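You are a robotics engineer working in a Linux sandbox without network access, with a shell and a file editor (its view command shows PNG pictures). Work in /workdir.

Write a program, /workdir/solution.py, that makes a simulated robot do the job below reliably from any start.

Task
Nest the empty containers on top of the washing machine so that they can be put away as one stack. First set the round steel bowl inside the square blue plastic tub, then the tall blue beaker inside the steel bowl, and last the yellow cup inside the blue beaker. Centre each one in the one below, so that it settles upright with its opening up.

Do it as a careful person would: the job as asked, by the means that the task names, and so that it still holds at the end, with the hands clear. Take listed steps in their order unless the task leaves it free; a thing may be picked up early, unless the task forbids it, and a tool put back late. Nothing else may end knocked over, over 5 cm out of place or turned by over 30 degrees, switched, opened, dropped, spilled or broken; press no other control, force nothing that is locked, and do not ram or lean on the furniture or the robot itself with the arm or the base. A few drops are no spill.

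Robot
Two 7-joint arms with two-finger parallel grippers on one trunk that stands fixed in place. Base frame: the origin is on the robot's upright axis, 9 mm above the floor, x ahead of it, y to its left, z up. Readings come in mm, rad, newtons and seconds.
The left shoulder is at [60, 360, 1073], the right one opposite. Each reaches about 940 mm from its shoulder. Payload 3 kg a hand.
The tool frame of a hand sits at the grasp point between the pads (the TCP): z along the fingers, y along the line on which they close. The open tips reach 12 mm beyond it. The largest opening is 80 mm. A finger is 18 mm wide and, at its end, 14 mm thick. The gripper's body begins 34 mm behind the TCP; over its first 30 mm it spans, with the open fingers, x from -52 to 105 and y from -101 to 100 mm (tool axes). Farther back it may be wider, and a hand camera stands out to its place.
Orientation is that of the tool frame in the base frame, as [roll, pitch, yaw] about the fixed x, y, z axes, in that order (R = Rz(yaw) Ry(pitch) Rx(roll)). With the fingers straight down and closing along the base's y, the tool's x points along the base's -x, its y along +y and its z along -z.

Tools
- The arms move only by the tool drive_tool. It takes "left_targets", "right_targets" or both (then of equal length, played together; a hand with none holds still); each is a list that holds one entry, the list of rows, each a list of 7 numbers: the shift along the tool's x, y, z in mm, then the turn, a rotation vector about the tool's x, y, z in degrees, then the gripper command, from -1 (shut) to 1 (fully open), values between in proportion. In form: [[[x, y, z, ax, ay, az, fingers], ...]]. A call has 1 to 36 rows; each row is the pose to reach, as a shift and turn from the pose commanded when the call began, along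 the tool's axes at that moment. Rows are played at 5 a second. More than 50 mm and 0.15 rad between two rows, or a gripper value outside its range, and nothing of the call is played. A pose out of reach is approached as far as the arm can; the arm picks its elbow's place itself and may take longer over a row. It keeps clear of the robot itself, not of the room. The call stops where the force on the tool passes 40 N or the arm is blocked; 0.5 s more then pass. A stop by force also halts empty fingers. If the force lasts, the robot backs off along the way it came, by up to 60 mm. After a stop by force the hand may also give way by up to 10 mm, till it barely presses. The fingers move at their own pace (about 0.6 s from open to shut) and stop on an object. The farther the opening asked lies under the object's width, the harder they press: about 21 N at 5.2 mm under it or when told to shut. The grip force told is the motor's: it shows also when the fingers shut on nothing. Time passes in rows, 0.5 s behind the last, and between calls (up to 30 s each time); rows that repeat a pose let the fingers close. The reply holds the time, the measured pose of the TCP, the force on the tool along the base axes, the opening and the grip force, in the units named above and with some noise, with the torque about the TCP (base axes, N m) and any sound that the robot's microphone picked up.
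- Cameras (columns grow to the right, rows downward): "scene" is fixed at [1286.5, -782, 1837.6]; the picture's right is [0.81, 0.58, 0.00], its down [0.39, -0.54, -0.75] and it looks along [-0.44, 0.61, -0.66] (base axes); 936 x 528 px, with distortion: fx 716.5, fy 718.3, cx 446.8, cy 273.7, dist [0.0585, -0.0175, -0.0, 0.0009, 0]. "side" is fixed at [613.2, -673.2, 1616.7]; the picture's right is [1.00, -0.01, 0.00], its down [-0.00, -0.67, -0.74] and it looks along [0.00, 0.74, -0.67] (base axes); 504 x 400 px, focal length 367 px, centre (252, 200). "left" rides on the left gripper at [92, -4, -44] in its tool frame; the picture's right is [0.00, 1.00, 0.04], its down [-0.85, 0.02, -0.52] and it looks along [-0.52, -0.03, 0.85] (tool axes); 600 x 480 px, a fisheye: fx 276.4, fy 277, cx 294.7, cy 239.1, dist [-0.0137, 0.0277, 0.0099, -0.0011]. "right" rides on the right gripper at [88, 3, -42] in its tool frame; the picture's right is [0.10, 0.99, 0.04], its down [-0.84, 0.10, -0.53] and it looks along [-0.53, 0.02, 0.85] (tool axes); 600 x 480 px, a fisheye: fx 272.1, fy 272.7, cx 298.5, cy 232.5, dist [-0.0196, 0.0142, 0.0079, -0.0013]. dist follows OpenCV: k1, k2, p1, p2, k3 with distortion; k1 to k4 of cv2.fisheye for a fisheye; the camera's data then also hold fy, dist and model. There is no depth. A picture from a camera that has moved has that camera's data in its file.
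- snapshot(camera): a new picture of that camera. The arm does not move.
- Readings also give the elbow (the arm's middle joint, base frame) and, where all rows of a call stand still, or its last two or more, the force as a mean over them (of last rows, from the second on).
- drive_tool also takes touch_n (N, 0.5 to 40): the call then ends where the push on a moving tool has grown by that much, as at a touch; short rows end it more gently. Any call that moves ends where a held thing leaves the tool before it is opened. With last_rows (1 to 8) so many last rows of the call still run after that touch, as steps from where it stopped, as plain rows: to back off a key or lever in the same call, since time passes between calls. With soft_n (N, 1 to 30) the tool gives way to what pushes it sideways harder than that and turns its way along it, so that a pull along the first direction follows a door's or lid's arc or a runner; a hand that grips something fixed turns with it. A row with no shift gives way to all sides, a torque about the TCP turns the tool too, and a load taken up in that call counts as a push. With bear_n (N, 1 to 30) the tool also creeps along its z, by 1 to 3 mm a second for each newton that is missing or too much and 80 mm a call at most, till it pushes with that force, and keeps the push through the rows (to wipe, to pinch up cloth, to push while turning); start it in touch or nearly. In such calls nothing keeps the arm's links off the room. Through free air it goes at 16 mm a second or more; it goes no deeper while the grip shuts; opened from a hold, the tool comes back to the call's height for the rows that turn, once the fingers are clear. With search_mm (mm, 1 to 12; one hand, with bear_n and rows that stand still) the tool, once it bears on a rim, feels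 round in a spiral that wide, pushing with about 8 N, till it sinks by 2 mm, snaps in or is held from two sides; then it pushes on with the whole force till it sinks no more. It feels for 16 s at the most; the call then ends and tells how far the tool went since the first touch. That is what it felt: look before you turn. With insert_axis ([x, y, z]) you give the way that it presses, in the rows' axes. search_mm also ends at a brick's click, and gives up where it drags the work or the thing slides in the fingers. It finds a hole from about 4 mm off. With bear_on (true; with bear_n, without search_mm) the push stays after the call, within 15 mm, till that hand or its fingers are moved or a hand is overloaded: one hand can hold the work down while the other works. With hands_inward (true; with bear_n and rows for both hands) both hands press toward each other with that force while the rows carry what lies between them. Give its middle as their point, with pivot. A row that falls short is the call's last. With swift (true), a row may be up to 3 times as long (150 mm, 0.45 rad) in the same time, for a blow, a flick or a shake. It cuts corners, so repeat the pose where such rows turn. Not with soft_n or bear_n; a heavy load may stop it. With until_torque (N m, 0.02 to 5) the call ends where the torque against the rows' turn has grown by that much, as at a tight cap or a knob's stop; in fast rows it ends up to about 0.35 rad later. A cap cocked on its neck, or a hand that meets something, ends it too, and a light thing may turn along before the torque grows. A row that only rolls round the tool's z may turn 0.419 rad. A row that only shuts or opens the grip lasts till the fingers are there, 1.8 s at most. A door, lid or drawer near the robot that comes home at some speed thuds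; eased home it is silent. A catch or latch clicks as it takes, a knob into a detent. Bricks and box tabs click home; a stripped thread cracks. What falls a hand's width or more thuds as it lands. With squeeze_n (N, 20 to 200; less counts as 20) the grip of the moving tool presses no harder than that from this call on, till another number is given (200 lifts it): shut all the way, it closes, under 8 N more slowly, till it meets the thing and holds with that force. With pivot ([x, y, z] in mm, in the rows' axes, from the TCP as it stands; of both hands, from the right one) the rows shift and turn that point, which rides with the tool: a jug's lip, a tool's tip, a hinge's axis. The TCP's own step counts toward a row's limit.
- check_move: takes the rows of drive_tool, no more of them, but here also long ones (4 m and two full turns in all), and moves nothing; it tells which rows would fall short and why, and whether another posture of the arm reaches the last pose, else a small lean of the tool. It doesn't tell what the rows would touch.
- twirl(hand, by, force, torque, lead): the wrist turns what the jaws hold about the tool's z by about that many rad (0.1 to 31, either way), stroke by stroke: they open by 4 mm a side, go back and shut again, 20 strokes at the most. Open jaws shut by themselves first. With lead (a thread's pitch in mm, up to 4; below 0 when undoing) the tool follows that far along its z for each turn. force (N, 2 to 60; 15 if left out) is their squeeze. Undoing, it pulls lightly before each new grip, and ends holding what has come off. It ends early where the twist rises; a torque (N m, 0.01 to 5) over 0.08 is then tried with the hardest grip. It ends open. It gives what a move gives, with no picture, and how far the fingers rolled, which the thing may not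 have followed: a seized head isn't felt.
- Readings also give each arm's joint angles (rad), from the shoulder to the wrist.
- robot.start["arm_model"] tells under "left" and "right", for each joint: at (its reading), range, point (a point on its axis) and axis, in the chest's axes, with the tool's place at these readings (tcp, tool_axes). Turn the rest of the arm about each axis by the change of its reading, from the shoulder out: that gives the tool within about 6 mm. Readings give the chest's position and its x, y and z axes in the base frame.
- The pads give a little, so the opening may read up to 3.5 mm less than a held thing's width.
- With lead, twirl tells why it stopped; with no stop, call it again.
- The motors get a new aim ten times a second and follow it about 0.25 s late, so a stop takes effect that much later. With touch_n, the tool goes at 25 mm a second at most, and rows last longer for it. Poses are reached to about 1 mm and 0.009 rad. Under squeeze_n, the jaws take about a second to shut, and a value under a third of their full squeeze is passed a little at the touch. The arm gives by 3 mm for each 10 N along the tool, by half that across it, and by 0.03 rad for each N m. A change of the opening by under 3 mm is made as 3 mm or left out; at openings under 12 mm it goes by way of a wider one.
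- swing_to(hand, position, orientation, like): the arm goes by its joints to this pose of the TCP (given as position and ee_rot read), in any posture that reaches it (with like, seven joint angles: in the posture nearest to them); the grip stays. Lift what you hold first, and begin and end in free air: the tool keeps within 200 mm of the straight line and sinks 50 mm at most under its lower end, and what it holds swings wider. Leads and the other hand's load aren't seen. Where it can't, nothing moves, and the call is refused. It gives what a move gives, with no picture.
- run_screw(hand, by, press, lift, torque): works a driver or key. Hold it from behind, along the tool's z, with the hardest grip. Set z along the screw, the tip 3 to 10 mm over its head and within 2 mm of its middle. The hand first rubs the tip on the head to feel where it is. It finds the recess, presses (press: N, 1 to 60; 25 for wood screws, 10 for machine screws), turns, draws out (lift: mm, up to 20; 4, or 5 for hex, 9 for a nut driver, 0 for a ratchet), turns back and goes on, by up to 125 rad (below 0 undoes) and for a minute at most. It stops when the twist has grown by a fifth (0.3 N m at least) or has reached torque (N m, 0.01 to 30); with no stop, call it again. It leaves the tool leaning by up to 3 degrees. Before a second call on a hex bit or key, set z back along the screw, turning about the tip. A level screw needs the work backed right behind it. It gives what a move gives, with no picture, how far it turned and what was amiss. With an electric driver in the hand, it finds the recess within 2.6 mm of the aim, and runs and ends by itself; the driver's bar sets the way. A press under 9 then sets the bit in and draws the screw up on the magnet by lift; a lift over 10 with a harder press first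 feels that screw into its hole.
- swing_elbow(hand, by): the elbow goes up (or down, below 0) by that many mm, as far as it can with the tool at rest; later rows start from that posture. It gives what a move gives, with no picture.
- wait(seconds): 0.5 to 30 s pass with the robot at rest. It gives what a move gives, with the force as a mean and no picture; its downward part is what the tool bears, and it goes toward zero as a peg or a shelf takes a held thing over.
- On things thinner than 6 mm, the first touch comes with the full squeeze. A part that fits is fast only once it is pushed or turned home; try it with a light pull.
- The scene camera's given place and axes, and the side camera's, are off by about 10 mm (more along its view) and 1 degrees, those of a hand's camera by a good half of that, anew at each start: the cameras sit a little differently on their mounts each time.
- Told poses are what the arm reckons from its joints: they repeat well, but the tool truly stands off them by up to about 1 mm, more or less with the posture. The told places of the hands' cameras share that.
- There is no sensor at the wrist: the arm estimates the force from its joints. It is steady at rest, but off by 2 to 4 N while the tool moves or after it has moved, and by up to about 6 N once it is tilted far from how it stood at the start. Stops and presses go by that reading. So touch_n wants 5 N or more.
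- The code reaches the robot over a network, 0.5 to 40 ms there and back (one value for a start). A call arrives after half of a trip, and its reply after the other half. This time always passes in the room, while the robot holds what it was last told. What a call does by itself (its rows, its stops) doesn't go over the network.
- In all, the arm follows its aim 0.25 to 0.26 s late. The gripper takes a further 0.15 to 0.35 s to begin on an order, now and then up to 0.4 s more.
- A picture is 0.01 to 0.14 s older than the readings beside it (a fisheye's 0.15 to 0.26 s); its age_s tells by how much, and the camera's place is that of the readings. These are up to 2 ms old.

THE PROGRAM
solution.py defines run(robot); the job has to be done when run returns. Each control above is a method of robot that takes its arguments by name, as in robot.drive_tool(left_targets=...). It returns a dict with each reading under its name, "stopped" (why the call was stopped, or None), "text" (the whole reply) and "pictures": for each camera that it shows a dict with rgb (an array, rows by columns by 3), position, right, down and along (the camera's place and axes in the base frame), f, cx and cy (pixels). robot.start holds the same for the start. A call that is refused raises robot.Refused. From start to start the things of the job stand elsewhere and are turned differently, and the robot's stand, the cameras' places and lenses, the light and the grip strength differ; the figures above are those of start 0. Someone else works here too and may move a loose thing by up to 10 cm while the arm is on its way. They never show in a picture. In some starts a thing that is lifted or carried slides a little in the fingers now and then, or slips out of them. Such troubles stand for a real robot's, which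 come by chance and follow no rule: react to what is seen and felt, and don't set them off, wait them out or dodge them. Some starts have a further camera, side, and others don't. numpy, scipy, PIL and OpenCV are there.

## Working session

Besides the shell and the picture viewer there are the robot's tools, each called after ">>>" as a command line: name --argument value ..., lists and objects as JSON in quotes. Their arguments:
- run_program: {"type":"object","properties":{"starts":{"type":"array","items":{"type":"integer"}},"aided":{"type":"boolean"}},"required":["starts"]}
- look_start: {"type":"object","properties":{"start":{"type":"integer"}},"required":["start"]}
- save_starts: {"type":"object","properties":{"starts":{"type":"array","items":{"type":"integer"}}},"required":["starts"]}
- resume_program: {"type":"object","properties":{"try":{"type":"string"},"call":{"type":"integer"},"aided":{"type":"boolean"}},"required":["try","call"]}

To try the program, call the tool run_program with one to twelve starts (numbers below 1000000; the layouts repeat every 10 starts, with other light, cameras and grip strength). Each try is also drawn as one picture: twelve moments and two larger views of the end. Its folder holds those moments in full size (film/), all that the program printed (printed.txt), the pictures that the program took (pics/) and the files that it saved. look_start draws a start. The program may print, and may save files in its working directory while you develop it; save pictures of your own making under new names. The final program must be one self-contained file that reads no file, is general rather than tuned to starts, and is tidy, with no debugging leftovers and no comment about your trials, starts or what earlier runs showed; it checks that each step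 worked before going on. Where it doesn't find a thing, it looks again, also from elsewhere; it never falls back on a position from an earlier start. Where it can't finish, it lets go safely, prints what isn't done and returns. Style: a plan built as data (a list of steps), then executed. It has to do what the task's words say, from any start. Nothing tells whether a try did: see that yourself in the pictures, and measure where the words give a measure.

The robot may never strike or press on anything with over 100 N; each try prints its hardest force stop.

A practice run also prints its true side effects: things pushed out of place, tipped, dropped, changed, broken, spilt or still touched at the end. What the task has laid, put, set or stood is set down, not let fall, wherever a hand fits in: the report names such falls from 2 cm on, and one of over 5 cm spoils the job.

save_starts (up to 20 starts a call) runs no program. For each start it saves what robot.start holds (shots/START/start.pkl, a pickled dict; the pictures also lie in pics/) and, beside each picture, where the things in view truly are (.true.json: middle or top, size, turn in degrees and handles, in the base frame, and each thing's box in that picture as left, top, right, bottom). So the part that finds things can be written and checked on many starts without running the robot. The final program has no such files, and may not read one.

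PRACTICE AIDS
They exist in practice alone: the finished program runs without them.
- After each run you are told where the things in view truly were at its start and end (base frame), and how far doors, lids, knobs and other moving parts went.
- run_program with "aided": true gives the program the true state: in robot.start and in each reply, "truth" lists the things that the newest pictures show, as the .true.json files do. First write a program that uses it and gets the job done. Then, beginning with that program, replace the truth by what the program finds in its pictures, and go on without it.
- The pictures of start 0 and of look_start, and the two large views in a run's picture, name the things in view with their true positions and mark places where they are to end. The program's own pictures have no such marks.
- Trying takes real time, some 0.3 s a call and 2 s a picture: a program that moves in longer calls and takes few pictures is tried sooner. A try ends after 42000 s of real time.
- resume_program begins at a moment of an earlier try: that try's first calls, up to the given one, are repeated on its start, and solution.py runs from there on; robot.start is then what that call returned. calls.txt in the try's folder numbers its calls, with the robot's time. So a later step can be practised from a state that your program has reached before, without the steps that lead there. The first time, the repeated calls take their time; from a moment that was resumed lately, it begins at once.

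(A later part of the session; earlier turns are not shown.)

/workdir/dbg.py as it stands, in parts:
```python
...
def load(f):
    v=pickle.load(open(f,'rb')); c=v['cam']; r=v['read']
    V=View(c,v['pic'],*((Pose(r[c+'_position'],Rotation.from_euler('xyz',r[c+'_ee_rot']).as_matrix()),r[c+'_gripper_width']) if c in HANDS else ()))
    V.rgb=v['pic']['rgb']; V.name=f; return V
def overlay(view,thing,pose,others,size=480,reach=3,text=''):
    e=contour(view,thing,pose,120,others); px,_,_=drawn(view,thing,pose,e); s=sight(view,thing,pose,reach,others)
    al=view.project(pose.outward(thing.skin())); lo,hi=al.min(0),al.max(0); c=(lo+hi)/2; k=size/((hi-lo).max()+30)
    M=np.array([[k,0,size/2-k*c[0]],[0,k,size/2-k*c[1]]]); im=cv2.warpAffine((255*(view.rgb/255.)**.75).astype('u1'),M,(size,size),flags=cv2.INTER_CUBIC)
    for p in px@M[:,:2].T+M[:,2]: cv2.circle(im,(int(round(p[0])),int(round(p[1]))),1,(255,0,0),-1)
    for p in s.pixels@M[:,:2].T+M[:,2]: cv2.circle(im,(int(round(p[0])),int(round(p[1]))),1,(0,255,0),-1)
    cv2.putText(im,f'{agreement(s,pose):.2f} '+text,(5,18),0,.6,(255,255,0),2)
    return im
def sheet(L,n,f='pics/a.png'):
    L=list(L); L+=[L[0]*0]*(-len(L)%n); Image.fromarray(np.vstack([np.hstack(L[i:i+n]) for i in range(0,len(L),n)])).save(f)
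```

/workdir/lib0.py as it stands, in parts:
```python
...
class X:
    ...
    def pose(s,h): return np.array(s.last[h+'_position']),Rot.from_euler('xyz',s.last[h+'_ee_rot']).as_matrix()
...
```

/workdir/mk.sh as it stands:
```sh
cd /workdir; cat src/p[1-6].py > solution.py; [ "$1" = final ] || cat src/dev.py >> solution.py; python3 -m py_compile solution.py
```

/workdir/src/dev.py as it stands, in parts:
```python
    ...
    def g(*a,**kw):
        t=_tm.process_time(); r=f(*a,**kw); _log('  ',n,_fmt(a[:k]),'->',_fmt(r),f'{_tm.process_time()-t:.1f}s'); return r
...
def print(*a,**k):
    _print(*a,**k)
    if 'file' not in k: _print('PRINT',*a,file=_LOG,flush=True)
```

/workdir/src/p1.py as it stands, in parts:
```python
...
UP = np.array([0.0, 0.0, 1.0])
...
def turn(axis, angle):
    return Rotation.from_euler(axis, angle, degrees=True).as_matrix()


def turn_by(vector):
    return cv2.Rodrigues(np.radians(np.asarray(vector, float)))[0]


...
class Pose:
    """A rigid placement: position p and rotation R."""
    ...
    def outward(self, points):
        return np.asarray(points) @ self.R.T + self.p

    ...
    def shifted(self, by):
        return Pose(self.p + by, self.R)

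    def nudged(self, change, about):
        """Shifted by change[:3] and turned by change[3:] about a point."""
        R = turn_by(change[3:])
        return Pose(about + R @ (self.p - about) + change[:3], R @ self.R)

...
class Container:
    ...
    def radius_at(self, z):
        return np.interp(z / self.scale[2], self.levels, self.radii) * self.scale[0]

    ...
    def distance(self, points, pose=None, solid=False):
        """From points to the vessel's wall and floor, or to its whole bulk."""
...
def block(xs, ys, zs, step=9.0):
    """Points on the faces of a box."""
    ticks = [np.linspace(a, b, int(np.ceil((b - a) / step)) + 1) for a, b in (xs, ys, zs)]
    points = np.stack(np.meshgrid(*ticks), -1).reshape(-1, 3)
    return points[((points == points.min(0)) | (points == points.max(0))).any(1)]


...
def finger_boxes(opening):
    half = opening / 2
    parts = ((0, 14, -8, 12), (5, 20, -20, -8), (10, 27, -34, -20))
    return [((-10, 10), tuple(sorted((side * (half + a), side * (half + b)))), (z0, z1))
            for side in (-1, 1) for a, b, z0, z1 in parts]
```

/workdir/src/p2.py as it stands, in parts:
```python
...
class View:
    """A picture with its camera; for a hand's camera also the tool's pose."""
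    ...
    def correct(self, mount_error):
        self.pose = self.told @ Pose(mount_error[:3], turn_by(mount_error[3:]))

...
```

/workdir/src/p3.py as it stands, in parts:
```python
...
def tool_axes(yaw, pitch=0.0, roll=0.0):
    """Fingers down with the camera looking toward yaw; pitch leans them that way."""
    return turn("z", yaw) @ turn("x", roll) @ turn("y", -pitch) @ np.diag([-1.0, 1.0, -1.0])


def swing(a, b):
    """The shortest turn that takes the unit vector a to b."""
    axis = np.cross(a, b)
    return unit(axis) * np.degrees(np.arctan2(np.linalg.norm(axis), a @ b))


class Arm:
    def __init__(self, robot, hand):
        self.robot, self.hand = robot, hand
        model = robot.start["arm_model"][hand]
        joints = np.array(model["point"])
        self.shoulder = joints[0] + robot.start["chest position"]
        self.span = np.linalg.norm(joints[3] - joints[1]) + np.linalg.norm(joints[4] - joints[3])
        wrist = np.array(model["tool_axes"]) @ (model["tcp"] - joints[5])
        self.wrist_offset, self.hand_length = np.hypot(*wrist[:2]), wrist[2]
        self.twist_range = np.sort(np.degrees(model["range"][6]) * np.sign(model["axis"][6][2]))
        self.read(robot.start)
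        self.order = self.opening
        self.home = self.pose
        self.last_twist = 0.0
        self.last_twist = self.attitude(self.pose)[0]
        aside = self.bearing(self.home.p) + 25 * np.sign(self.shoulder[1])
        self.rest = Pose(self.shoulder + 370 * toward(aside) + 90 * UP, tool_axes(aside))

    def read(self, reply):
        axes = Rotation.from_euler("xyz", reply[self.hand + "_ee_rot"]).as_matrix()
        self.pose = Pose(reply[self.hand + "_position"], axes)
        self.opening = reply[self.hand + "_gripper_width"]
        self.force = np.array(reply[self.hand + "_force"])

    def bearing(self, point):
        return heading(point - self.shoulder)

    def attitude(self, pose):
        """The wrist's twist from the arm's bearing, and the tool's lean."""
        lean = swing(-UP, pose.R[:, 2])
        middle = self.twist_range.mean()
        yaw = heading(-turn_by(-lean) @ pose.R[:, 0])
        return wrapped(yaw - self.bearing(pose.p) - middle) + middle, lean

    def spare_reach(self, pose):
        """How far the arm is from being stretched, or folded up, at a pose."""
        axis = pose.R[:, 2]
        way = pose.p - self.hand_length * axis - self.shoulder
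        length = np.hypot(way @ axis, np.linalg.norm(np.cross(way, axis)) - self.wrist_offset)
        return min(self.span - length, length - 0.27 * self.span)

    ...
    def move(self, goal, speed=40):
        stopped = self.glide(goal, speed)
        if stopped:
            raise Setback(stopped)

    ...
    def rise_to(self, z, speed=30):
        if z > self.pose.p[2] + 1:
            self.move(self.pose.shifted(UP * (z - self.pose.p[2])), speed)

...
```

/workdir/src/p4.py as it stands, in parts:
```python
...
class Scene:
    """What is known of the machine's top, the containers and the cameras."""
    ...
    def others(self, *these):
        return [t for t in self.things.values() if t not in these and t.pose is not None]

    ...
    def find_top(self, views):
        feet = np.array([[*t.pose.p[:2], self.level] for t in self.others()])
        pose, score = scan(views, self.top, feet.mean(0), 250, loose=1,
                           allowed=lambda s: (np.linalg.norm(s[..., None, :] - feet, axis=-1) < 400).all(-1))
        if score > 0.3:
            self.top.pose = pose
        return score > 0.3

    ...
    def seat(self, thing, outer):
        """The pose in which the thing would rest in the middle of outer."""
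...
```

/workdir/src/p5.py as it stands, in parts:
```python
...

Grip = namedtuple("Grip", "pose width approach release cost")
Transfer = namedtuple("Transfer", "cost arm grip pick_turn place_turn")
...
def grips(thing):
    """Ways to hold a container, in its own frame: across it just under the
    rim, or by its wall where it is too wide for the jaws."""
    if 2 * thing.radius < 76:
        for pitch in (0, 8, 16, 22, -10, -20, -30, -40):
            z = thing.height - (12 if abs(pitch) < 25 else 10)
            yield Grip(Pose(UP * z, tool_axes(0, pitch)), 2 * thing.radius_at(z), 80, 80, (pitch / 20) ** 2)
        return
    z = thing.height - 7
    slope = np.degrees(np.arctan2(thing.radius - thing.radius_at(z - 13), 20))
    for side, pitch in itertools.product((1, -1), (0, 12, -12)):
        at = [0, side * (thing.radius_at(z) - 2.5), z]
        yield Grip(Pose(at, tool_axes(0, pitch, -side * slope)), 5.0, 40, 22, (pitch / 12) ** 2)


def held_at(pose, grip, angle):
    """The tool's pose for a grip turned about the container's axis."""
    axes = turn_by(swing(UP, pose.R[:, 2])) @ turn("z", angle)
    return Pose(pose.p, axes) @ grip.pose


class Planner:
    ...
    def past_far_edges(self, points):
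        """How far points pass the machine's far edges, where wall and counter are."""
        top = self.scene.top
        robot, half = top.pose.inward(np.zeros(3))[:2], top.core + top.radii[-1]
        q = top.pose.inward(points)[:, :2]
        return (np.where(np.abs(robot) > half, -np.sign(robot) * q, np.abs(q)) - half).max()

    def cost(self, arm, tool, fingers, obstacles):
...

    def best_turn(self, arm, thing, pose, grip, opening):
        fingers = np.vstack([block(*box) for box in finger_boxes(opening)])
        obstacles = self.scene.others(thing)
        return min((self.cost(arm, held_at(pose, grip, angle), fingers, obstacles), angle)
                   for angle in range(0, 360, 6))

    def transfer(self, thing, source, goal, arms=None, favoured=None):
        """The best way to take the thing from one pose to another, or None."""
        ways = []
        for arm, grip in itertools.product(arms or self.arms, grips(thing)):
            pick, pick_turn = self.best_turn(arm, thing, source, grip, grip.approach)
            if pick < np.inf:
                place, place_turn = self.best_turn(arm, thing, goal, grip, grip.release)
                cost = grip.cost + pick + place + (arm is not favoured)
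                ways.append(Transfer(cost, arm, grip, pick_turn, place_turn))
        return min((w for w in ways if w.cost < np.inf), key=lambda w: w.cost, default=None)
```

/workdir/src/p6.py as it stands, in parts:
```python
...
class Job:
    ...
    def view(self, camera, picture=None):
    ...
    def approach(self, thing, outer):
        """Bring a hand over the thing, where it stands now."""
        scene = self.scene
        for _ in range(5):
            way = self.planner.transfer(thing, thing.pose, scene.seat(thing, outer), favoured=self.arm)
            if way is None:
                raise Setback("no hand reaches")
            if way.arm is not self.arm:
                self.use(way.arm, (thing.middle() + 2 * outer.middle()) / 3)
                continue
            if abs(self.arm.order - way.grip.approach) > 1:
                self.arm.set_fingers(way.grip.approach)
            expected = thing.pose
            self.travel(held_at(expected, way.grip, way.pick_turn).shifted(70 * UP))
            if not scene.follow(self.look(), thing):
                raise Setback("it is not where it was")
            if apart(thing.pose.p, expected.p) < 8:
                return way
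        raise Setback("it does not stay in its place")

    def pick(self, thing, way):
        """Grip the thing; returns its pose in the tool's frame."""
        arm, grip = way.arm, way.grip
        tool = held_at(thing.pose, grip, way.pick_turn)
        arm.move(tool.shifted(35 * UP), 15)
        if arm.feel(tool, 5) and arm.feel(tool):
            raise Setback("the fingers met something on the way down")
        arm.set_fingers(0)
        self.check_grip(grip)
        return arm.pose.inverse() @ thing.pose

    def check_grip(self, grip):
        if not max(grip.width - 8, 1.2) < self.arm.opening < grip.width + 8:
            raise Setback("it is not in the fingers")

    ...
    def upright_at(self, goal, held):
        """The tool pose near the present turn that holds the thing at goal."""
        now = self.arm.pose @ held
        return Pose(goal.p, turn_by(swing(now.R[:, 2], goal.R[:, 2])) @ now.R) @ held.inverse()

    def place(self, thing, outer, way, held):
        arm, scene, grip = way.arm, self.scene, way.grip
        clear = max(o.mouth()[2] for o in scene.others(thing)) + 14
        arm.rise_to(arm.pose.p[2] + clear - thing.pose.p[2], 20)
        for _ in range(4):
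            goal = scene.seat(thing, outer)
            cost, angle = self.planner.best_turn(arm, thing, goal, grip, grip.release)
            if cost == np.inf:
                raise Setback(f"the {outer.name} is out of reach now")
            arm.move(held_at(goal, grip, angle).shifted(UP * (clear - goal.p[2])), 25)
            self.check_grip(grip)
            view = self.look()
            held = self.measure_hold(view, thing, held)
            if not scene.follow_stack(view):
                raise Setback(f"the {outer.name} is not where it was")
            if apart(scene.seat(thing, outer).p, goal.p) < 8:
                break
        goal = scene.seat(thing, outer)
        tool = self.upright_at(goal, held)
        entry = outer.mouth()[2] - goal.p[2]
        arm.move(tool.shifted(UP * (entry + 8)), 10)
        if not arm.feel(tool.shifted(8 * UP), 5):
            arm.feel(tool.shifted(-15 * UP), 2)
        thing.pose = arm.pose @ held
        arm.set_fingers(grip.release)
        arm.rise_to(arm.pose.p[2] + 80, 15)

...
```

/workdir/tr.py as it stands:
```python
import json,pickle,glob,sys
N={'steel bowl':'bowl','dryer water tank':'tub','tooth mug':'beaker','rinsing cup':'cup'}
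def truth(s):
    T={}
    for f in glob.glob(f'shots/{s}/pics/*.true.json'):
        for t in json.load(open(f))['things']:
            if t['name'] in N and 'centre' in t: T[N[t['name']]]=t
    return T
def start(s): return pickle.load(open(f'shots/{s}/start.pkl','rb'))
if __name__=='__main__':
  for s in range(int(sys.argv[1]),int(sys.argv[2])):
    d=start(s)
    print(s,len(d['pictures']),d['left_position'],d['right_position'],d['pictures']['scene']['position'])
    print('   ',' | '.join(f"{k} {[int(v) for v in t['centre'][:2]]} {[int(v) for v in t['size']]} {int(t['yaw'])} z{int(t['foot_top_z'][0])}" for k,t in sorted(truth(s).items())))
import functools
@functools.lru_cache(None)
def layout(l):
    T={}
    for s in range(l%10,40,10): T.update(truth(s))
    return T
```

```bash
cd /workdir; cat > off.py <<'E'
exec(''.join(open(f'src/p{i}.py').read() for i in range(1,7))+open('dbg.py').read())
from tr import start,layout,truth
class FR:
    def __init__(s,n): s.start=start(n)
def truejob(s):
    j=Job(FR(s)); T=layout(s); sc=j.scene; sc.level=T['bowl']['foot_top_z'][0]
    for k,c in sc.things.items(): c.pose=Pose([*T[k]['centre'][:2],sc.level],turn('z',T[k]['yaw']))
    sc.find_top([j.view(c,p) for c,p in j.robot.start['pictures'].items()]); return j
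def loadw(d,n):
    w=pickle.load(open(f'runs/{d}/w{n:03d}.pkl','rb')); P=lambda p:p and Pose(*p)
    v=View(w['cam'],w['pic'],P(w['tool']),w['opening']); v.rgb=w['pic']['rgb']; v.n=n
    if w['mount'] is not None: v.correct(w['mount'])
    sc=Scene(); sc.level=w['level']; sc.top.pose=P(w['top']); sc.stack=[sc.things[k] for k in w['stack']]
    if w['mount'] is not None: sc.mount_errors[w['cam']]=w['mount']
    for k,(p,s) in w['things'].items(): sc.things[k].pose=P(p); sc.things[k].scale=s
    return v,sc
E
cat > t4.py <<'E'
exec(open('off.py').read())
j=truejob(0); sc=j.scene; b=sc.things['bowl']; t=sc.things['tub']; g=next(grips(b)); goal=sc.seat(b,t); a=j.arms[1]
print(g.pose.p,g.pose.R,a.span,a.wrist_offset,a.hand_length,a.twist_range)
f=np.vstack([block(*x) for x in finger_boxes(22)])
for an in range(30,190,12):
    tool=held_at(goal,g,an+180); B=tool.outward(j.planner.body); d=t.distance(B)
    print(an,round(a.spare_reach(tool)),round(a.attitude(tool)[0]),d.min().round(1),j.planner.body[d.argmin()],t.distance(tool.outward(f)).min().round(1),j.planner.past_far_edges(B).round())
E
python3 t4.py
```

```text
[ 0.   58.74 49.  ] [[-1.    0.    0.  ]
 [ 0.    0.95 -0.31]
 [ 0.   -0.31 -0.95]] 719.3628138762633 87.96896818031736 207.06516000000002 [-119.  209.]
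30 27 190 9.1 [ 20.   20.2 -34. ] 0.0 -96.0
42 2 201 5.0 [ 20.    33.67 -34.  ] 0.0 -99.0
54 -21 213 2.3 [  6.67  47.13 -34.  ] 0.0 -96.0
66 -41 224 4.5 [-20.    47.13 -34.  ] 0.0 -103.0
78 -57 -124 5.5 [-20.    33.67 -34.  ] 0.0 -117.0
90 -69 -113 9.1 [-20.   20.2 -34. ] 0.0 -138.0
102 -77 -102 9.4 [ 20.   20.2 -34. ] 0.0 -161.0
114 -80 -91 9.1 [ 20.    33.67 -34.  ] 0.0 -189.0
126 -78 -80 5.1 [ 20.    33.67 -34.  ] 0.0 -198.0
138 -71 -68 2.7 [  6.67  47.13 -34.  ] 0.0 -198.0
150 -59 -57 3.8 [-20.    47.13 -34.  ] 0.0 -200.0
162 -43 -46 7.9 [-20.    33.67 -34.  ] 0.0 -210.0
174 -24 -34 10.5 [-20.   20.2 -34. ] 0.0 -229.0
186 -1 -23 13.3 [-20.     6.73 -34.  ] 0.0 -250.0
```

```bash
cd /workdir; cat > ed.py <<'E'
def sub(f,*pairs):
    p=f'/workdir/src/{f}.py'; s=open(p).read()
    for a,b in zip(pairs[::2],pairs[1::2]):
        assert s.count(a)==1,(s.count(a),a)
        s=s.replace(a,b)
    open(p,'w').write(s)
E
python3 - <<'E'
from ed import sub
sub('p1','''    parts = ((0, 14, -8, 12), (5, 20, -20, -8), (10, 27, -34, -20))
''','''    parts = ((0, 14, -6, 12), (2, 18, -13, -6), (6, 22, -21, -13), (10, 26, -34, -21))
''')
sub('p3','''        self.home = self.pose
        self.last_twist = 0.0
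        self.last_twist = self.attitude(self.pose)[0]
        aside = self.bearing(self.home.p)''','''        aside = self.bearing(self.pose.p)''')
sub('p5','"pose width approach release cost"','"pose tip width approach release cost"',
'''    rim, or by its wall where it is too wide for the jaws."""''','''    rim, or by its wall where it is too wide for the jaws. Held by the wall, it
    lands on its foot's far edge (tip), which leaves the outer finger more room."""''',
'''            yield Grip(Pose(UP * z, tool_axes(0, pitch)), 2 * thing.radius_at(z), 80, 80, (pitch / 20) ** 2)''',
'''            yield Grip(Pose(UP * z, tool_axes(0, pitch)), Pose(0 * UP),
                       2 * thing.radius_at(z), 80, 80, (pitch / 20) ** 2)''',
'z = thing.height - 7','z = thing.height - 6',
'''        yield Grip(Pose(at, tool_axes(0, pitch, -side * slope)), 5.0, 40, 22, (pitch / 12) ** 2)


def held_at(pose, grip, angle):
    """The tool's pose for a grip turned about the container's axis."""
    axes = turn_by(swing(UP, pose.R[:, 2])) @ turn("z", angle)
    return Pose(pose.p, axes) @ grip.pose
''','''        tip = Pose(0 * UP).nudged(np.array([0, 0, 0, 4 * side, 0, 0]), np.array([0, -side * thing.radii[0], 0]))
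        yield Grip(Pose(at, tool_axes(0, pitch, -side * slope)), tip, 5.0, 40, 18, (pitch / 12) ** 2)


def spun(pose, angle):
    """A round container's pose with a chosen turn about its axis."""
    return Pose(pose.p, turn_by(swing(UP, pose.R[:, 2])) @ turn("z", angle))
''',
'''    def best_turn(self, arm, thing, pose, grip, opening):
        fingers = np.vstack([block(*box) for box in finger_boxes(opening)])
        obstacles = self.scene.others(thing)
        return min((self.cost(arm, held_at(pose, grip, angle), fingers, obstacles), angle)
                   for angle in range(0, 360, 6))
''','''    def best_turn(self, arm, thing, pose, grip, placing):
        """The cost of a grip and its best turn about the thing's axis."""
        tool = grip.tip @ grip.pose if placing else grip.pose
        fingers = np.vstack([block(*box) for box in finger_boxes(grip.release if placing else grip.approach)])
        obstacles = self.scene.others(thing)

        def best(angles):
            return min((self.cost(arm, spun(pose, a) @ tool, fingers, obstacles), a) for a in angles)

        _, angle = best(range(0, 360, 8))
        return best(range(angle - 6, angle + 7, 2))
''','source, grip, grip.approach)','source, grip, False)','goal, grip, grip.release)','goal, grip, True)')
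sub('p6','held_at(expected, way.grip, way.pick_turn).shifted(70 * UP)','(spun(expected, way.pick_turn) @ way.grip.pose).shifted(70 * UP)',
'held_at(thing.pose, grip, way.pick_turn)','spun(thing.pose, way.pick_turn) @ grip.pose',
'goal, grip, grip.release)','goal, grip, True)',
'held_at(goal, grip, angle).shifted','(spun(goal, angle) @ grip.tip @ grip.pose).shifted',
'self.upright_at(goal, held)','self.upright_at(spun(goal, angle) @ grip.tip, held)',
'''        arm.rise_to(arm.pose.p[2] + 80, 15)''','''        arm.move(arm.pose @ Pose(-25 * UP), 10)
        arm.rise_to(arm.pose.p[2] + 60)''',
'max(grip.width - 8, 1.2)','max(grip.width - 8, 0.4)')
E
cat > t4.py <<'E'
exec(open('off.py').read())
import time
for s in range(10):
    j=truejob(s); sc=j.scene; fav=None; o=f'{s} '
    for a,b in (('bowl','tub'),('beaker','bowl'),('cup','beaker')):
        a,b=sc.things[a],sc.things[b]; goal=sc.seat(a,b); t=time.time(); w=j.planner.transfer(a,a.pose,goal,favoured=fav)
        if w:
            p=spun(a.pose,w.pick_turn)@w.grip.pose; q=spun(goal,w.place_turn)@w.grip.tip@w.grip.pose; fav=w.arm
            o+=f'| {a.name} {w.arm.hand} c{w.cost:.1f} pit{np.degrees(np.arcsin(w.grip.pose.R[0,2])):.0f} tw{w.arm.attitude(p)[0]:.0f},{w.arm.attitude(q)[0]:.0f} sp{w.arm.spare_reach(p):.0f},{w.arm.spare_reach(q):.0f} e{j.planner.past_far_edges(p.outward(j.planner.body)):.0f} '
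        else: o+=f'| {a.name} NONE '
        a.pose=goal
    print(o,f'{time.time()-t:.1f}s',goal.p[2]-sc.level)
E
export OMP_NUM_THREADS=1 OPENBLAS_NUM_THREADS=1; python3 t4.py; sh mk.sh
```

```text
0 | bowl right c8.8 pit0 tw-50,-63 sp91,137 e-10 | beaker left c1.8 pit16 tw14,0 sp88,63 e-9 | cup left c5.1 pit16 tw-1,0 sp242,63 e-408  0.5s 33.0
1 | bowl right c12.9 pit12 tw-39,-21 sp58,24 e-55 | beaker left c1.0 pit0 tw1,1 sp91,88 e-124 | cup left c4.3 pit0 tw0,1 sp253,87 e-387  0.5s 33.0
2 | bowl right c8.7 pit0 tw-69,-26 sp65,61 e-8 | beaker left c1.7 pit16 tw-0,1 sp105,77 e-69 | cup left c5.2 pit16 tw46,1 sp109,76 e-261  0.5s 33.0
3 | bowl right c8.9 pit12 tw50,78 sp71,116 e-31 | beaker left c1.4 pit8 tw0,0 sp60,121 e-26 | cup left c4.3 pit0 tw0,0 sp217,91 e-252  0.5s 33.0
4 | bowl left c7.8 pit0 tw1,0 sp241,237 e-158 | beaker left c0.0 pit0 tw6,1 sp167,233 e-9 | cup left c4.3 pit0 tw-0,1 sp59,232 e-347  0.4s 33.0
5 | bowl left c9.4 pit0 tw-85,-114 sp47,71 e-134 | beaker left c1.8 pit22 tw-0,-0 sp193,51 e-296 | cup left c6.2 pit22 tw-1,-0 sp258,50 e-379  0.5s 33.0
6 | bowl right c9.0 pit12 tw19,59 sp79,81 e-36 | beaker left c1.0 pit0 tw-0,-8 sp143,73 e-121 | cup left c4.3 pit0 tw-2,0 sp176,72 e-293  0.5s 33.0
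7 | bowl right c9.1 pit12 tw-20,-36 sp90,71 e-9 | beaker left c1.0 pit0 tw-4,0 sp181,111 e-148 | cup left c4.3 pit0 tw-0,0 sp236,111 e-345  0.5s 33.0
8 | bowl right c8.1 pit0 tw-49,-37 sp63,102 e-8 | beaker left c1.0 pit0 tw-0,0 sp256,150 e-240 | cup left c4.3 pit0 tw1,0 sp182,150 e-377  0.6s 33.0
9 | bowl right c8.5 pit0 tw1,53 sp72,78 e-104 | beaker left c1.0 pit0 tw1,2 sp100,187 e-42 | cup left c4.3 pit0 tw-0,-0 sp146,186 e-262  0.6s 33.0
```

>>> run_program --starts '[0,4,5]'

```text
start 0: the program ran to its end; ended at 198 s after 80 calls; force stops 0; side effects: none; picture: runs/007_start0/film.png
truly, at the start (base frame, mm): steel bowl middle [857.0, -237.0, 869.0], turned -107.0 degrees; dryer cup top [749.0, -41.0, 845.0], turned 99.0 degrees; tooth mug middle [831.0, 354.0, 889.0], turned 77.0 degrees; soda bowl top [857.0, -237.0, 845.0], turned -107.0 degrees; rinsing cup middle [532.0, 26.0, 879.0], turned -62.0 degrees; tooth mug top [831.0, 354.0, 846.0], turned 77.0 degrees; toothpaste tube middle [689.0, 565.0, 1352.0], turned -48.0 degrees; dryer water tank middle [749.0, -41.0, 876.0], turned 99.0 degrees
truly, at the end (base frame, mm): steel bowl middle [752.0, -43.0, 873.0], turned -121.0 degrees; dryer cup top [749.0, -41.0, 845.0], turned 99.0 degrees; tooth mug middle [753.0, -43.0, 897.0], turned 29.0 degrees; soda bowl top [752.0, -43.0, 849.0], turned -121.0 degrees; rinsing cup middle [753.0, -43.0, 921.0], turned -115.0 degrees; tooth mug top [753.0, -43.0, 854.0], turned 29.0 degrees; toothpaste tube middle [689.0, 565.0, 1352.0], turned -48.0 degrees; basin tap lever middle [632.0, 676.0, 984.0], turned to -0.0 degrees (shut 0.0, open 22.0)
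truly, parts that move: basin tap lever turns from 0 (shut) to 22 (open) degrees: -0 at the start, -0 to -0 on the way, -0 at the end; sensor soap dispenser power button slides from 0 (shut) to 3 (open) mm: -0 at the start, -0 to -0 on the way, -0 at the end; washing machine programme dial turns from 0 (shut) to 240 (open) degrees: -0 at the start, -0 to -0 on the way, -0 at the end; washing machine detergent drawer slides from 0 (shut) to 240 (open) mm: 0 at the start, 0 to 0 on the way, 0 at the end; washing machine start button slides from 0 (shut) to 3 (open) mm: -0 at the start, -0 to -0 on the way, -0 at the end; washer water valve turns from -90 (shut) to 0 (open) degrees: 0 at the start, 0 to 0 on the way, 0 at the end
not done: nest {'inner': 'cup', 'outer': 'beaker'} the cup would not settle in the beaker

start 4: the program ran to its end; ended at 84 s after 23 calls; force stops 0; side effects: none; picture: runs/007_start4/film.png
truly, at the start (base frame, mm): steel bowl middle [578.0, 414.0, 874.0], turned 102.0 degrees; dryer cup top [557.0, 638.0, 850.0], turned -16.0 degrees; tooth mug middle [472.0, 846.0, 893.0], turned 173.0 degrees; soda bowl top [578.0, 414.0, 850.0], turned 102.0 degrees; rinsing cup middle [373.0, 487.0, 883.0], turned 20.0 degrees; tooth mug top [472.0, 846.0, 851.0], turned 173.0 degrees; dryer water tank middle [557.0, 638.0, 881.0], turned -16.0 degrees
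truly, at the end (base frame, mm): steel bowl middle [649.0, 436.0, 874.0], turned 102.0 degrees; dryer cup top [557.0, 638.0, 850.0], turned -16.0 degrees; tooth mug middle [472.0, 846.0, 893.0], turned 173.0 degrees; soda bowl top [649.0, 436.0, 850.0], turned 102.0 degrees; rinsing cup middle [373.0, 487.0, 883.0], turned 20.0 degrees; tooth mug top [472.0, 846.0, 851.0], turned 173.0 degrees; toothpaste tube middle [67.0, 916.0, 1357.0], turned -5.0 degrees; serum pump bottle middle [4.0, 919.0, 1320.0], turned -8.0 degrees; washing machine plug middle [479.0, 984.0, 1056.0], turned -7.0 degrees; dryer water tank middle [557.0, 638.0, 881.0], turned -16.0 degrees; lip balm jar middle [-67.0, 927.0, 1294.0], turned -10.0 degrees; basin plug middle [101.0, 948.0, 856.0], turned 5.0 degrees; washing machine cord middle [477.0, 966.0, 904.0]
truly, parts that move: washer water valve turns from -90 (shut) to 0 (open) degrees: 0 at the start, 0 to 0 on the way, 0 at the end; sensor soap dispenser power button slides from 0 (shut) to 3 (open) mm: -0 at the start, -0 to -0 on the way, -0 at the end; washing machine programme dial turns from 0 (shut) to 240 (open) degrees: -0 at the start, -0 to -0 on the way, -0 at the end; washing machine detergent drawer slides from 0 (shut) to 240 (open) mm: 0 at the start, 0 to 0 on the way, 0 at the end; washing machine start button slides from 0 (shut) to 3 (open) mm: -0 at the start, -0 to -0 on the way, -0 at the end
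bowl: it is not where it was
not done: nest {'inner': 'bowl', 'outer': 'tub'} it is not where it was

start 5: the program ran to its end; ended at 145 s after 54 calls; force stops 0; side effects: none; picture: runs/007_start5/film.png
truly, at the start (base frame, mm): steel bowl middle [765.0, -159.0, 871.0], turned 30.0 degrees; dryer cup top [856.0, 134.0, 847.0], turned 12.0 degrees; tooth mug middle [686.0, 82.0, 890.0], turned -112.0 degrees; soda bowl top [765.0, -159.0, 847.0], turned 30.0 degrees; rinsing cup middle [568.0, 4.0, 880.0], turned 24.0 degrees; tooth mug top [686.0, 82.0, 848.0], turned -112.0 degrees; dryer water tank middle [856.0, 134.0, 878.0], turned 12.0 degrees; toothpaste tube middle [689.0, 596.0, 1354.0], turned -49.0 degrees
truly, at the end (base frame, mm): steel bowl middle [858.0, 133.0, 875.0], turned 40.0 degrees; dryer cup top [856.0, 134.0, 847.0], turned 12.0 degrees; tooth mug middle [862.0, 132.0, 898.0], turned -113.0 degrees; soda bowl top [858.0, 133.0, 851.0], turned 40.0 degrees; rinsing cup middle [568.0, 4.0, 880.0], turned 24.0 degrees; tooth mug top [862.0, 132.0, 856.0], turned -113.0 degrees; serum pump bottle middle [646.0, 642.0, 1317.0], turned -52.0 degrees; toothpaste tube middle [689.0, 596.0, 1354.0], turned -49.0 degrees; basin tap lever middle [635.0, 708.0, 986.0], turned to -0.0 degrees (shut 0.0, open 22.0)
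truly, parts that move: washing machine detergent drawer slides from 0 (shut) to 240 (open) mm: 0 at the start, 0 to 0 on the way, 0 at the end; washing machine programme dial turns from 0 (shut) to 240 (open) degrees: -0 at the start, -0 to -0 on the way, -0 at the end; washer water valve turns from -90 (shut) to 0 (open) degrees: 0 at the start, 0 to 0 on the way, 0 at the end; washing machine start button slides from 0 (shut) to 3 (open) mm: -0 at the start, -0 to -0 on the way, -0 at the end; sensor soap dispenser power button slides from 0 (shut) to 3 (open) mm: -0 at the start, -0 to -0 on the way, -0 at the end; basin tap lever turns from 0 (shut) to 22 (open) degrees: -0 at the start, -0 to -0 on the way, -0 at the end
cup: no hand reaches
not done: nest {'inner': 'cup', 'outer': 'beaker'} no hand reaches
```

```bash
cd /workdir; f(){ awk '/^VIEW/{print;next} /^CAL/{b="";print;next} /^   fit/{b=b $0 "\n";next} {printf "%s",b; b=""; print}' $1 | cut -c1-${2:-330}; }; f runs/007_start0/log.txt | sed -n '18,200p' | grep -v "^VIEW" | head -90; echo; f runs/007_start4/log.txt | grep -A12 CAL;  f runs/007_start5/log.txt | grep  "CAL"
```

```text
t46.0 right n18  at [ 768.  -112.7 1085.9] tw 101 lean 15 w 79.9 F [-0.4  1.5 -0.8] 
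CAL right True [5, 6, 7, 8] [-2.66, 0.51, 7.22, -0.11, 0.26, -0.15] 837.6 {'tub': ([749.4, -40.7, 837.6], [1.007, 1.007, 1.009]), 'cup': ([530.6, 25.7, 837.6], [0.972, 0.972, 1.028]), 'beaker': ([831.2, 356.7, 837.6], [0.997, 0.997, 1.026]), 'bowl': ([857.4, -238.5, 837.6], [1.005, 1.005, 1.025])}
   scan ((v5, v6, v7, v8), machine top, [742.2  25.8 837.6], 250) -> (P[842.2  35.8 837.6] tilt 0.0, 0.53) 2.7s
   transfer (., bowl, P[ 857.4 -238.5  837.6] tilt 0.0, P[749.4 -40.7 841.6] tilt 0.0) -> (6.56, right, grip[0.0, -0.29, -0.96], 68, 58) 0.2s
t51.5 right n2  at [ 768.  -112.7 1085.9] tw 101 lean 15 w 40.1 F [-0.5  1.6 -0.8] 
t54.9 right n14  at [ 801.9 -216.7  997.5] tw 57 lean 17 w 40.1 F [-1.3  2.7  1.3] 
t56.2 right n4  at [ 802.4 -215.8  959.1] tw 57 lean 17 w 40.1 F [-0.1  1.4 -0.4] 
   fit ((v9), bowl, P[ 857.4 -237.   837.6] tilt 0.0) -> (P[ 856.2 -237.9  837.6] tilt 0.0, 0.80) 0.0s
t57.9 right n6  at [ 801.4 -215.4  923.8] tw 57 lean 17 w 40.1 F [0.1 0.6 1.2] 
t60.8 right n12 {'touch_n': 6} at [ 800.9 -216.1  889.4] tw 57 lean 17 w 40.1 F [-2.   0.9  0.4] 
t62.4 right n2  at [ 800.8 -215.9  889.9] tw 57 lean 17 w 2.9 F [-1.4  0.8  1.2] 
t64.9 right n10  at [ 801.  -216.7 1000.1] tw 57 lean 17 w 2.9 F [-0.8  1.  -0.8] 
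t68.2 right n14  at [ 702.2  -11.4 1007.3] tw 30 lean 13 w 2.9 F [-1.5  2.  -0.8] 
   fit ((v10), bowl, P[749.8 -39.6 950.6] tilt 4.5) -> (P[747.9 -41.3 953. ] tilt 4.2, 0.77) 0.0s
   measure_hold (., v10, bowl, P[ -0.8 -41.6  67.5] tilt 162.9) -> P[  1.7 -41.4  64.9] tilt 163.8 0.0s
   fit ((v10), tub, P[749.4 -42.2 837.6] tilt 0.0) -> (P[749.3 -42.1 837.6] tilt 0.0, 0.79) 0.0s
t70.2 right n7  at [704.7 -10.9 973.3] tw 30 lean 13 w 2.9 F [ 0.5  1.1 -0.3] 
t74.7 right n20 {'touch_n': 6} at [704.9 -10.7 906.6] tw 30 lean 12 w 2.9 F [-1.6  0.7 -0.1] 
t77.4 right n18 {'touch_n': 6} at [706.5 -10.4 896.9] tw 30 lean 13 w 2.9 F [-0.4  0.6  3. ] stopped in row 11 (right hand): the force on the tool changed by as much as was asked; the commanded pose now 
t78.7 right n2  at [705.1 -10.6 896. ] tw 30 lean 12 w 18.0 F [-0.6  1.9  0.5] 
t80.4 right n6  at [701.2  -6.7 920.1] tw 30 lean 12 w 18.0 F [-0.8  1.1 -0.7] 
t81.9 right n5  at [701.3  -6.9 979.8] tw 30 lean 12 w 18.0 F [-0.7  0.5  0.5] 
   fit ((v11), bowl, P[751.2 -42.7 843.1] tilt 3.0) -> (P[753.4 -43.  840.5] tilt 0.6, 0.89) 0.0s
   fit ((v11), tub, P[749.3 -42.1 837.6] tilt 0.0) -> (P[749.4 -41.9 837.6] tilt 0.0, 0.69) 0.0s
   is_nested (., bowl, tub) -> True 0.1s
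   transfer (., beaker, P[831.2 356.7 837.6] tilt 0.0, P[753.5 -43.1 844.5] tilt 0.0) -> (1.82, left, grip[0.28, 0.0, -0.96], 10, 328) 0.3s
t83.4 right n3  at [701.2  -7.1 998.1] tw 30 lean 12 w 18.0 F [-1.7  1.6  0.5] 
t87.7 right n19  at [ 427.7 -408.5 1163.3] tw 0 lean 0 w 18.0 F [0.3 1.7 0.7] 
t91.8 left n18  at [ 749.8   97.1 1077.7] tw 80 lean 15 w 79.9 F [-0.4 -1.1  0.2] 
t96.5 left n21  at [ 656.6  113.4 1035. ] tw 12 lean 22 w 79.9 F [-0.3 -1.3 -0.5] 
t100.1 left n15  at [ 728.4  120.5 1076.9] tw -31 lean 10 w 79.9 F [ 1.6 -1.5 -0.3] 
t104.2 left n18  at [ 771.7   96.5 1077.4] tw -100 lean 15 w 79.9 F [-1.7  0.3 -1.2] 
CAL left True [12, 13, 14, 15] [5.03, -3.16, -6.7, 0.16, -0.54, 0.61] 839.7 {'tub': ([748.6, -42.1, 839.7], [1.008, 1.01, 1.01]), 'cup': ([530.3, 27.4, 839.7], [0.97, 0.97, 1.025]), 'beaker': ([833.0, 355.3, 839.7], [1.0, 1.0, 1.032]), 'bowl': ([750.3, -44.4, 842.5], [0.998, 0.998, 1.022])}
   scan ((v12, v13, v14, v15), machine top, [715.5  74.1 839.7], 250) -> (P[825.5  44.1 839.7] tilt 0.0, 0.53) 5.3s
   transfer (., beaker, P[833.  355.3 839.7] tilt 0.0, P[750.3 -44.4 846.5] tilt 0.0) -> (0.74, left, grip[0.28, 0.0, -0.96], 16, 328) 0.3s
t114.5 left n15  at [ 806.1  236.9 1035.4] tw -36 lean 14 w 79.9 F [-1.  -1.4  0.5] 
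t118.1 left n15  at [833.7 355.9 999.7] tw 16 lean 16 w 79.9 F [ 0.6 -1.1 -1.7] 
t119.2 left n3  at [832.7 355.4 995.5] tw 16 lean 16 w 79.9 F [-1.   0.2  1.4] 
   fit ((v16), beaker, P[828.5 353.8 839.7] tilt 0.0) -> (P[829.1 353.8 839.7] tilt 0.0, 0.69) 0.0s
t121.0 left n6  at [828.5 353.9 960.7] tw 16 lean 16 w 79.9 F [ 0.3 -0.7 -0.2] 
t123.9 left n12 {'touch_n': 6} at [828.8 353.7 925.5] tw 17 lean 16 w 79.9 F [0.6 0.2 1. ] 
t125.7 left n2  at [829.2 353.5 925.5] tw 17 lean 16 w 64.6 F [-0.4  0.3  0.2] 
t127.8 left n8  at [ 829.1  353.6 1016.7] tw 17 lean 16 w 64.6 F [-0.8 -1.   0.2] 
t133.1 left n24  at [ 749.4  -44.5 1016.4] tw -2 lean 16 w 64.6 F [0.4 0.6 2.6] 
   fit ((v17), beaker, P[750.4 -44.6 930.6] tilt 0.6) -> (P[749.7 -44.8 931.8] tilt 1.6, 0.95) 0.0s
   measure_hold (., v17, beaker, P[23.1  0.1 82.7] tilt 164.4) -> P[23.2 -0.4 81.4] tilt 165.3 0.0s
   fit ((v17), tub, P[748.6 -39.1 839.7] tilt 0.0) -> (P[748.5 -38.9 839.7] tilt 0.0, 0.78) 0.0s
   fit ((v17), bowl, P[750.2 -41.1 842.5] tilt 0.6) -> (P[751.8 -41.7 842.5] tilt 0.6, 0.72) 0.0s
t134.9 left n6  at [752.3 -42.9 991.8] tw -2 lean 15 w 64.6 F [-0.3 -0.7  0.3] 
t138.7 left n16 {'touch_n': 6} at [753.  -42.9 939.3] tw -2 lean 15 w 64.6 F [-0.3 -2.1  0.5] 
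t140.8 left n18 {'touch_n': 6} at [753.7 -43.  934.1] tw -2 lean 15 w 64.6 F [-0.8 -0.4  2.5] stopped in row 8 (left hand): the force on the tool changed by as much as was asked; the commanded pose now li
t141.9 left n2  at [753.7 -43.  934. ] tw -2 lean 15 w 79.7 F [-0.9 -0.4  2.2] 
t143.6 left n6  at [747.5 -40.  957.8] tw -2 lean 15 w 79.7 F [ 1.4 -0.5 -0.3] 
t145.1 left n5  at [ 747.6  -40.2 1018.5] tw -2 lean 15 w 79.7 F [ 0.6 -0.2  0.3] 
   fit ((v18), beaker, P[752.6 -41.6 849.5] tilt 0.1) -> (P[751.  -40.  849.8] tilt 0.6, 0.75) 0.0s
   fit ((v18), tub, P[748.5 -38.9 839.7] tilt 0.0) -> (P[748.6 -38.9 839.7] tilt 0.0, 0.76) 0.0s
   fit ((v18), bowl, P[751.9 -41.8 842.5] tilt 0.6) -> (P[752.  -41.9 842.5] tilt 0.6, 0.79) 0.0s
   is_nested (., beaker, bowl) -> True 0.1s
   transfer (., cup, P[530.3  27.4 839.7] tilt 0.0, P[751.1 -40.1 861.8] tilt 0.0) -> (5.33, right, grip[0.14, 0.0, -0.99], 40, 346) 0.6s
t150.7 left n22  at [ 419.1  445.  1163.2] tw 0 lean 0 w 79.7 F [ 0.1 -1.1  0.6] 
   transfer (., cup, P[530.3  27.4 839.7] tilt 0.0, P[751.1 -40.1 861.8] tilt 0.0) -> (4.33, right, grip[0.14, 0.0, -0.99], 40, 346) 0.6s
t153.0 right n2  at [ 428.  -408.2 1163.3] tw 0 lean 0 w 79.7 F [-0.2  1.2  1.6] 
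t157.1 right n18  at [ 530.2   27.4 1000.4] tw 0 lean 8 w 79.7 F [-0.1  1.9 -0.9] 
t158.2 right n3  at [530.   27.1 974. ] tw 1 lean 8 w 79.7 F [-0.1  2.3  1.8] 
   fit ((v19), cup, P[530.3  24.4 839.7] tilt 0.0) -> (P[530.2  24.6 839.7] tilt 0.0, 0.68) 0.0s
t159.8 right n5  at [530.5  25.3 940. ] tw 0 lean 8 w 79.7 F [-0.7  1.5  1.6] 
t162.7 right n12 {'touch_n': 6} at [530.8  24.6 904.6] tw 1 lean 8 w 79.7 F [-0.7  0.4  0.5] 
t164.5 right n2  at [531.   24.3 904.8] tw 1 lean 8 w 57.6 F [-0.8  0.5  0.7] 
t167.0 right n10  at [ 530.6   24.4 1026.7] tw 1 lean 8 w 57.6 F [-1.9  1.7  0.4] 
t170.3 right n14  at [ 751.2  -38.9 1026.9] tw -38 lean 8 w 57.6 F [-0.2  1.2 -0.5] 
   fit ((v20), cup, P[750.4 -38.4 961.8] tilt 0.6) -> (P[750.3 -38.9 961.7] tilt 1.5, 0.95) 0.0s
   measure_hold (., v20, cup, P[ 9.8  0.6 64.4] tilt 171.7) -> P[ 9.9  0.1 64.4] tilt 173.5 0.0s
   fit ((v20), tub, P[748.6 -40.4 839.7] tilt 0.0) -> (P[749.1 -41.3 839.7] tilt 0.0, 0.67) 0.0s
   fit ((v20), beaker, P[751.6 -42.4 849.8] tilt 0.6) -> (P[750.4 -42.3 849.8] tilt 0.6, 0.64) 0.0s
t171.5 right n3  at [ 752.5  -43.6 1020.9] tw -38 lean 7 w 57.6 F [-0.4  1.5  0.2] 
t174.6 right n13 {'touch_n': 6} at [753.2 -43.5 970.4] tw -38 lean 7 w 57.6 F [-1.6  1.4  1.1] 
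t176.3 right n12 {'touch_n': 6} at [752.7 -43.6 957.3] tw -38 lean 6 w 57.6 F [-1.3  2.2  1.1] stopped in row 6 (right hand): the force on the tool changed by as much as was asked; the commanded pose now l
t177.6 right n2  at [752.5 -43.5 957. ] tw -38 lean 6 w 79.7 F [-1.3  2.3 -0.4] 
t179.3 right n6  at [749.3 -43.1 981.5] tw -38 lean 6 w 79.7 F [-1.5  2.4 -1.5] 
t180.9 right n5  at [ 749.3  -43.3 1041.3] tw -38 lean 6 w 79.7 F [-1.9  1.3  0.2] 
   fit ((v21), cup, P[750.2 -42.4 892.2] tilt 0.3) -> (P[750.6 -42.4 890.5] tilt 0.3, 0.37) 0.0s
   fit ((v21), tub, P[749.1 -41.3 839.7] tilt 0.0) -> (P[749.  -41.3 839.7] tilt 0.0, 0.59) 0.0s
   scan ((v21), tub, [749.1 -41.3 839.7], 130) -> (P[749.1 -41.3 839.7] tilt 0.0, 0.71) 0.3s
   fit ((v21), tub, P[749.1 -41.3 839.7] tilt 0.0) -> (P[749.  -41.3 839.7] tilt 0.0, 0.59) 0.0s
   fit ((v21), beaker, P[750.3 -42.3 849.8] tilt 0.6) -> (P[749.7 -42.7 849.8] tilt 0.6, 0.81) 0.0s
   is_nested (., cup, beaker) -> False 0.4s
PRINT not done: nest {'inner': 'cup', 'outer': 'beaker'} the cup would not settle in the beaker
t182.2 right n2  at [ 749.3  -43.3 1041.2] tw -38 lean 6 w 79.7 F [-1.9  1.3  0.2] 
t184.9 right n11  at [ 708.   -61.7 1030.2] tw 0 lean 0 w 79.7 F [ 1.   2.9 -0.6] 
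t188.2 right n14  at [ 703.8 -106.5 1029.9] tw 63 lean 0 w 79.7 F [-0.8  0.9  0.1] 

CAL left True [5, 6, 7, 8] [6.05, 4.54, 1.84, 0.19, 0.12, -0.45] 845.1 {'tub': ([557.1, 639.0, 845.1], [0.998, 0.997, 0.992]), 'cup': ([373.4, 487.5, 845.1], [0.981, 0.981, 1.014]), 'beaker': ([471.2, 845.4, 845.1], [1.008, 1.008, 1.024]), 'bowl': ([577.6, 415.1, 845.1], [0.988, 0.988, 1.001])}
   scan ((v5, v6, v7, v8), machine top, [494.8 596.7 845.1], 250) -> (P[534.8 636.7 845.1] tilt 0.0, 0.53) 6.1s
   transfer (., bowl, P[577.6 415.1 845.1] tilt 0.0, P[557.1 639.  849.1] tilt 0.0) -> (6.11, left, grip[0.0, 0.29, -0.96], 0, 24) 0.3s
t59.9 left n2  at [ 562.3  569.4 1085.4] tw -100 lean 15 w 40.1 F [ 0.2 -0.8  1.1] 
t64.0 left n18  at [ 577.9  357.1 1005.4] tw 0 lean 17 w 40.1 F [0.5 1.1 1.2] 
t65.3 left n4  at [577.  357.2 964.6] tw 0 lean 17 w 40.1 F [ 0.2 -0.8  1.8] 
VIEW 9 left
   scan ((v9), bowl, [577.6 415.1 845.1], 130) -> (P[589.6 415.1 845.1] tilt 0.0, 0.33) 0.0s
   fit ((v9), bowl, P[591.1 406.1 845.1] tilt 0.0) -> (P[591.2 405.1 845.1] tilt 0.0, 0.18) 0.0s
PRINT bowl: it is not where it was
PRINT not done: nest {'inner': 'bowl', 'outer': 'tub'} it is not where it was
t66.7 left n2  at [577.  357.2 964.7] tw 0 lean 17 w 79.9 F [ 0.3 -0.8  1.9] 
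t68.0 left n4  at [ 577.8  356.5 1004.7] tw 0 lean 17 w 79.9 F [-0.1 -1.3  0.4] 
CAL left True [5, 6, 7, 8] [4.59, 0.82, 6.18, 0.31, 0.02, 0.24] 840.1 {'tub': ([855.8, 134.6, 840.1], [0.993, 0.991, 1.002]), 'cup': ([569.1, 6.4, 840.1], [0.938, 0.938, 1.013]), 'beaker': ([686.4, 83.0, 840.1], [1.003, 1.003, 0.992]), 'bowl': ([764.9, -155.9, 840.1], [0.977, 0.977, 1.019])}
```

```bash
cd /workdir; cat > t5.py <<'E'
exec(open('off.py').read())
L=[]
for d,after,items in (('007_start5',9,[(5,'cup'),(6,'cup'),(7,'beaker'),(7,'bowl'),(8,'tub')]),('007_start0',9,[(5,'tub'),(7,'tub'),(8,'tub'),(7,'bowl'),(7,'cup')])):
    _,sc=loadw(d,after)
    for n,k in items:
        v,_=loadw(d,n); v.correct(sc.mount_errors[v.camera]); t=sc.things[k]; L.append(overlay(v,t,t.pose,sc.others(t),380))
_,sc=loadw('007_start0',22); v,_=loadw('007_start0',21)
for k,t in sc.things.items(): L.append(overlay(v,t,t.pose,sc.others(t),380))
_,sc=loadw('007_start0',17); v,s0=loadw('007_start0',16); t=s0.things['beaker']; L.append(overlay(v,t,Pose([829.1,353.8,839.7]),[],380))
sheet(L,5)
E
python3 t5.py
```

```text
(no output)
```

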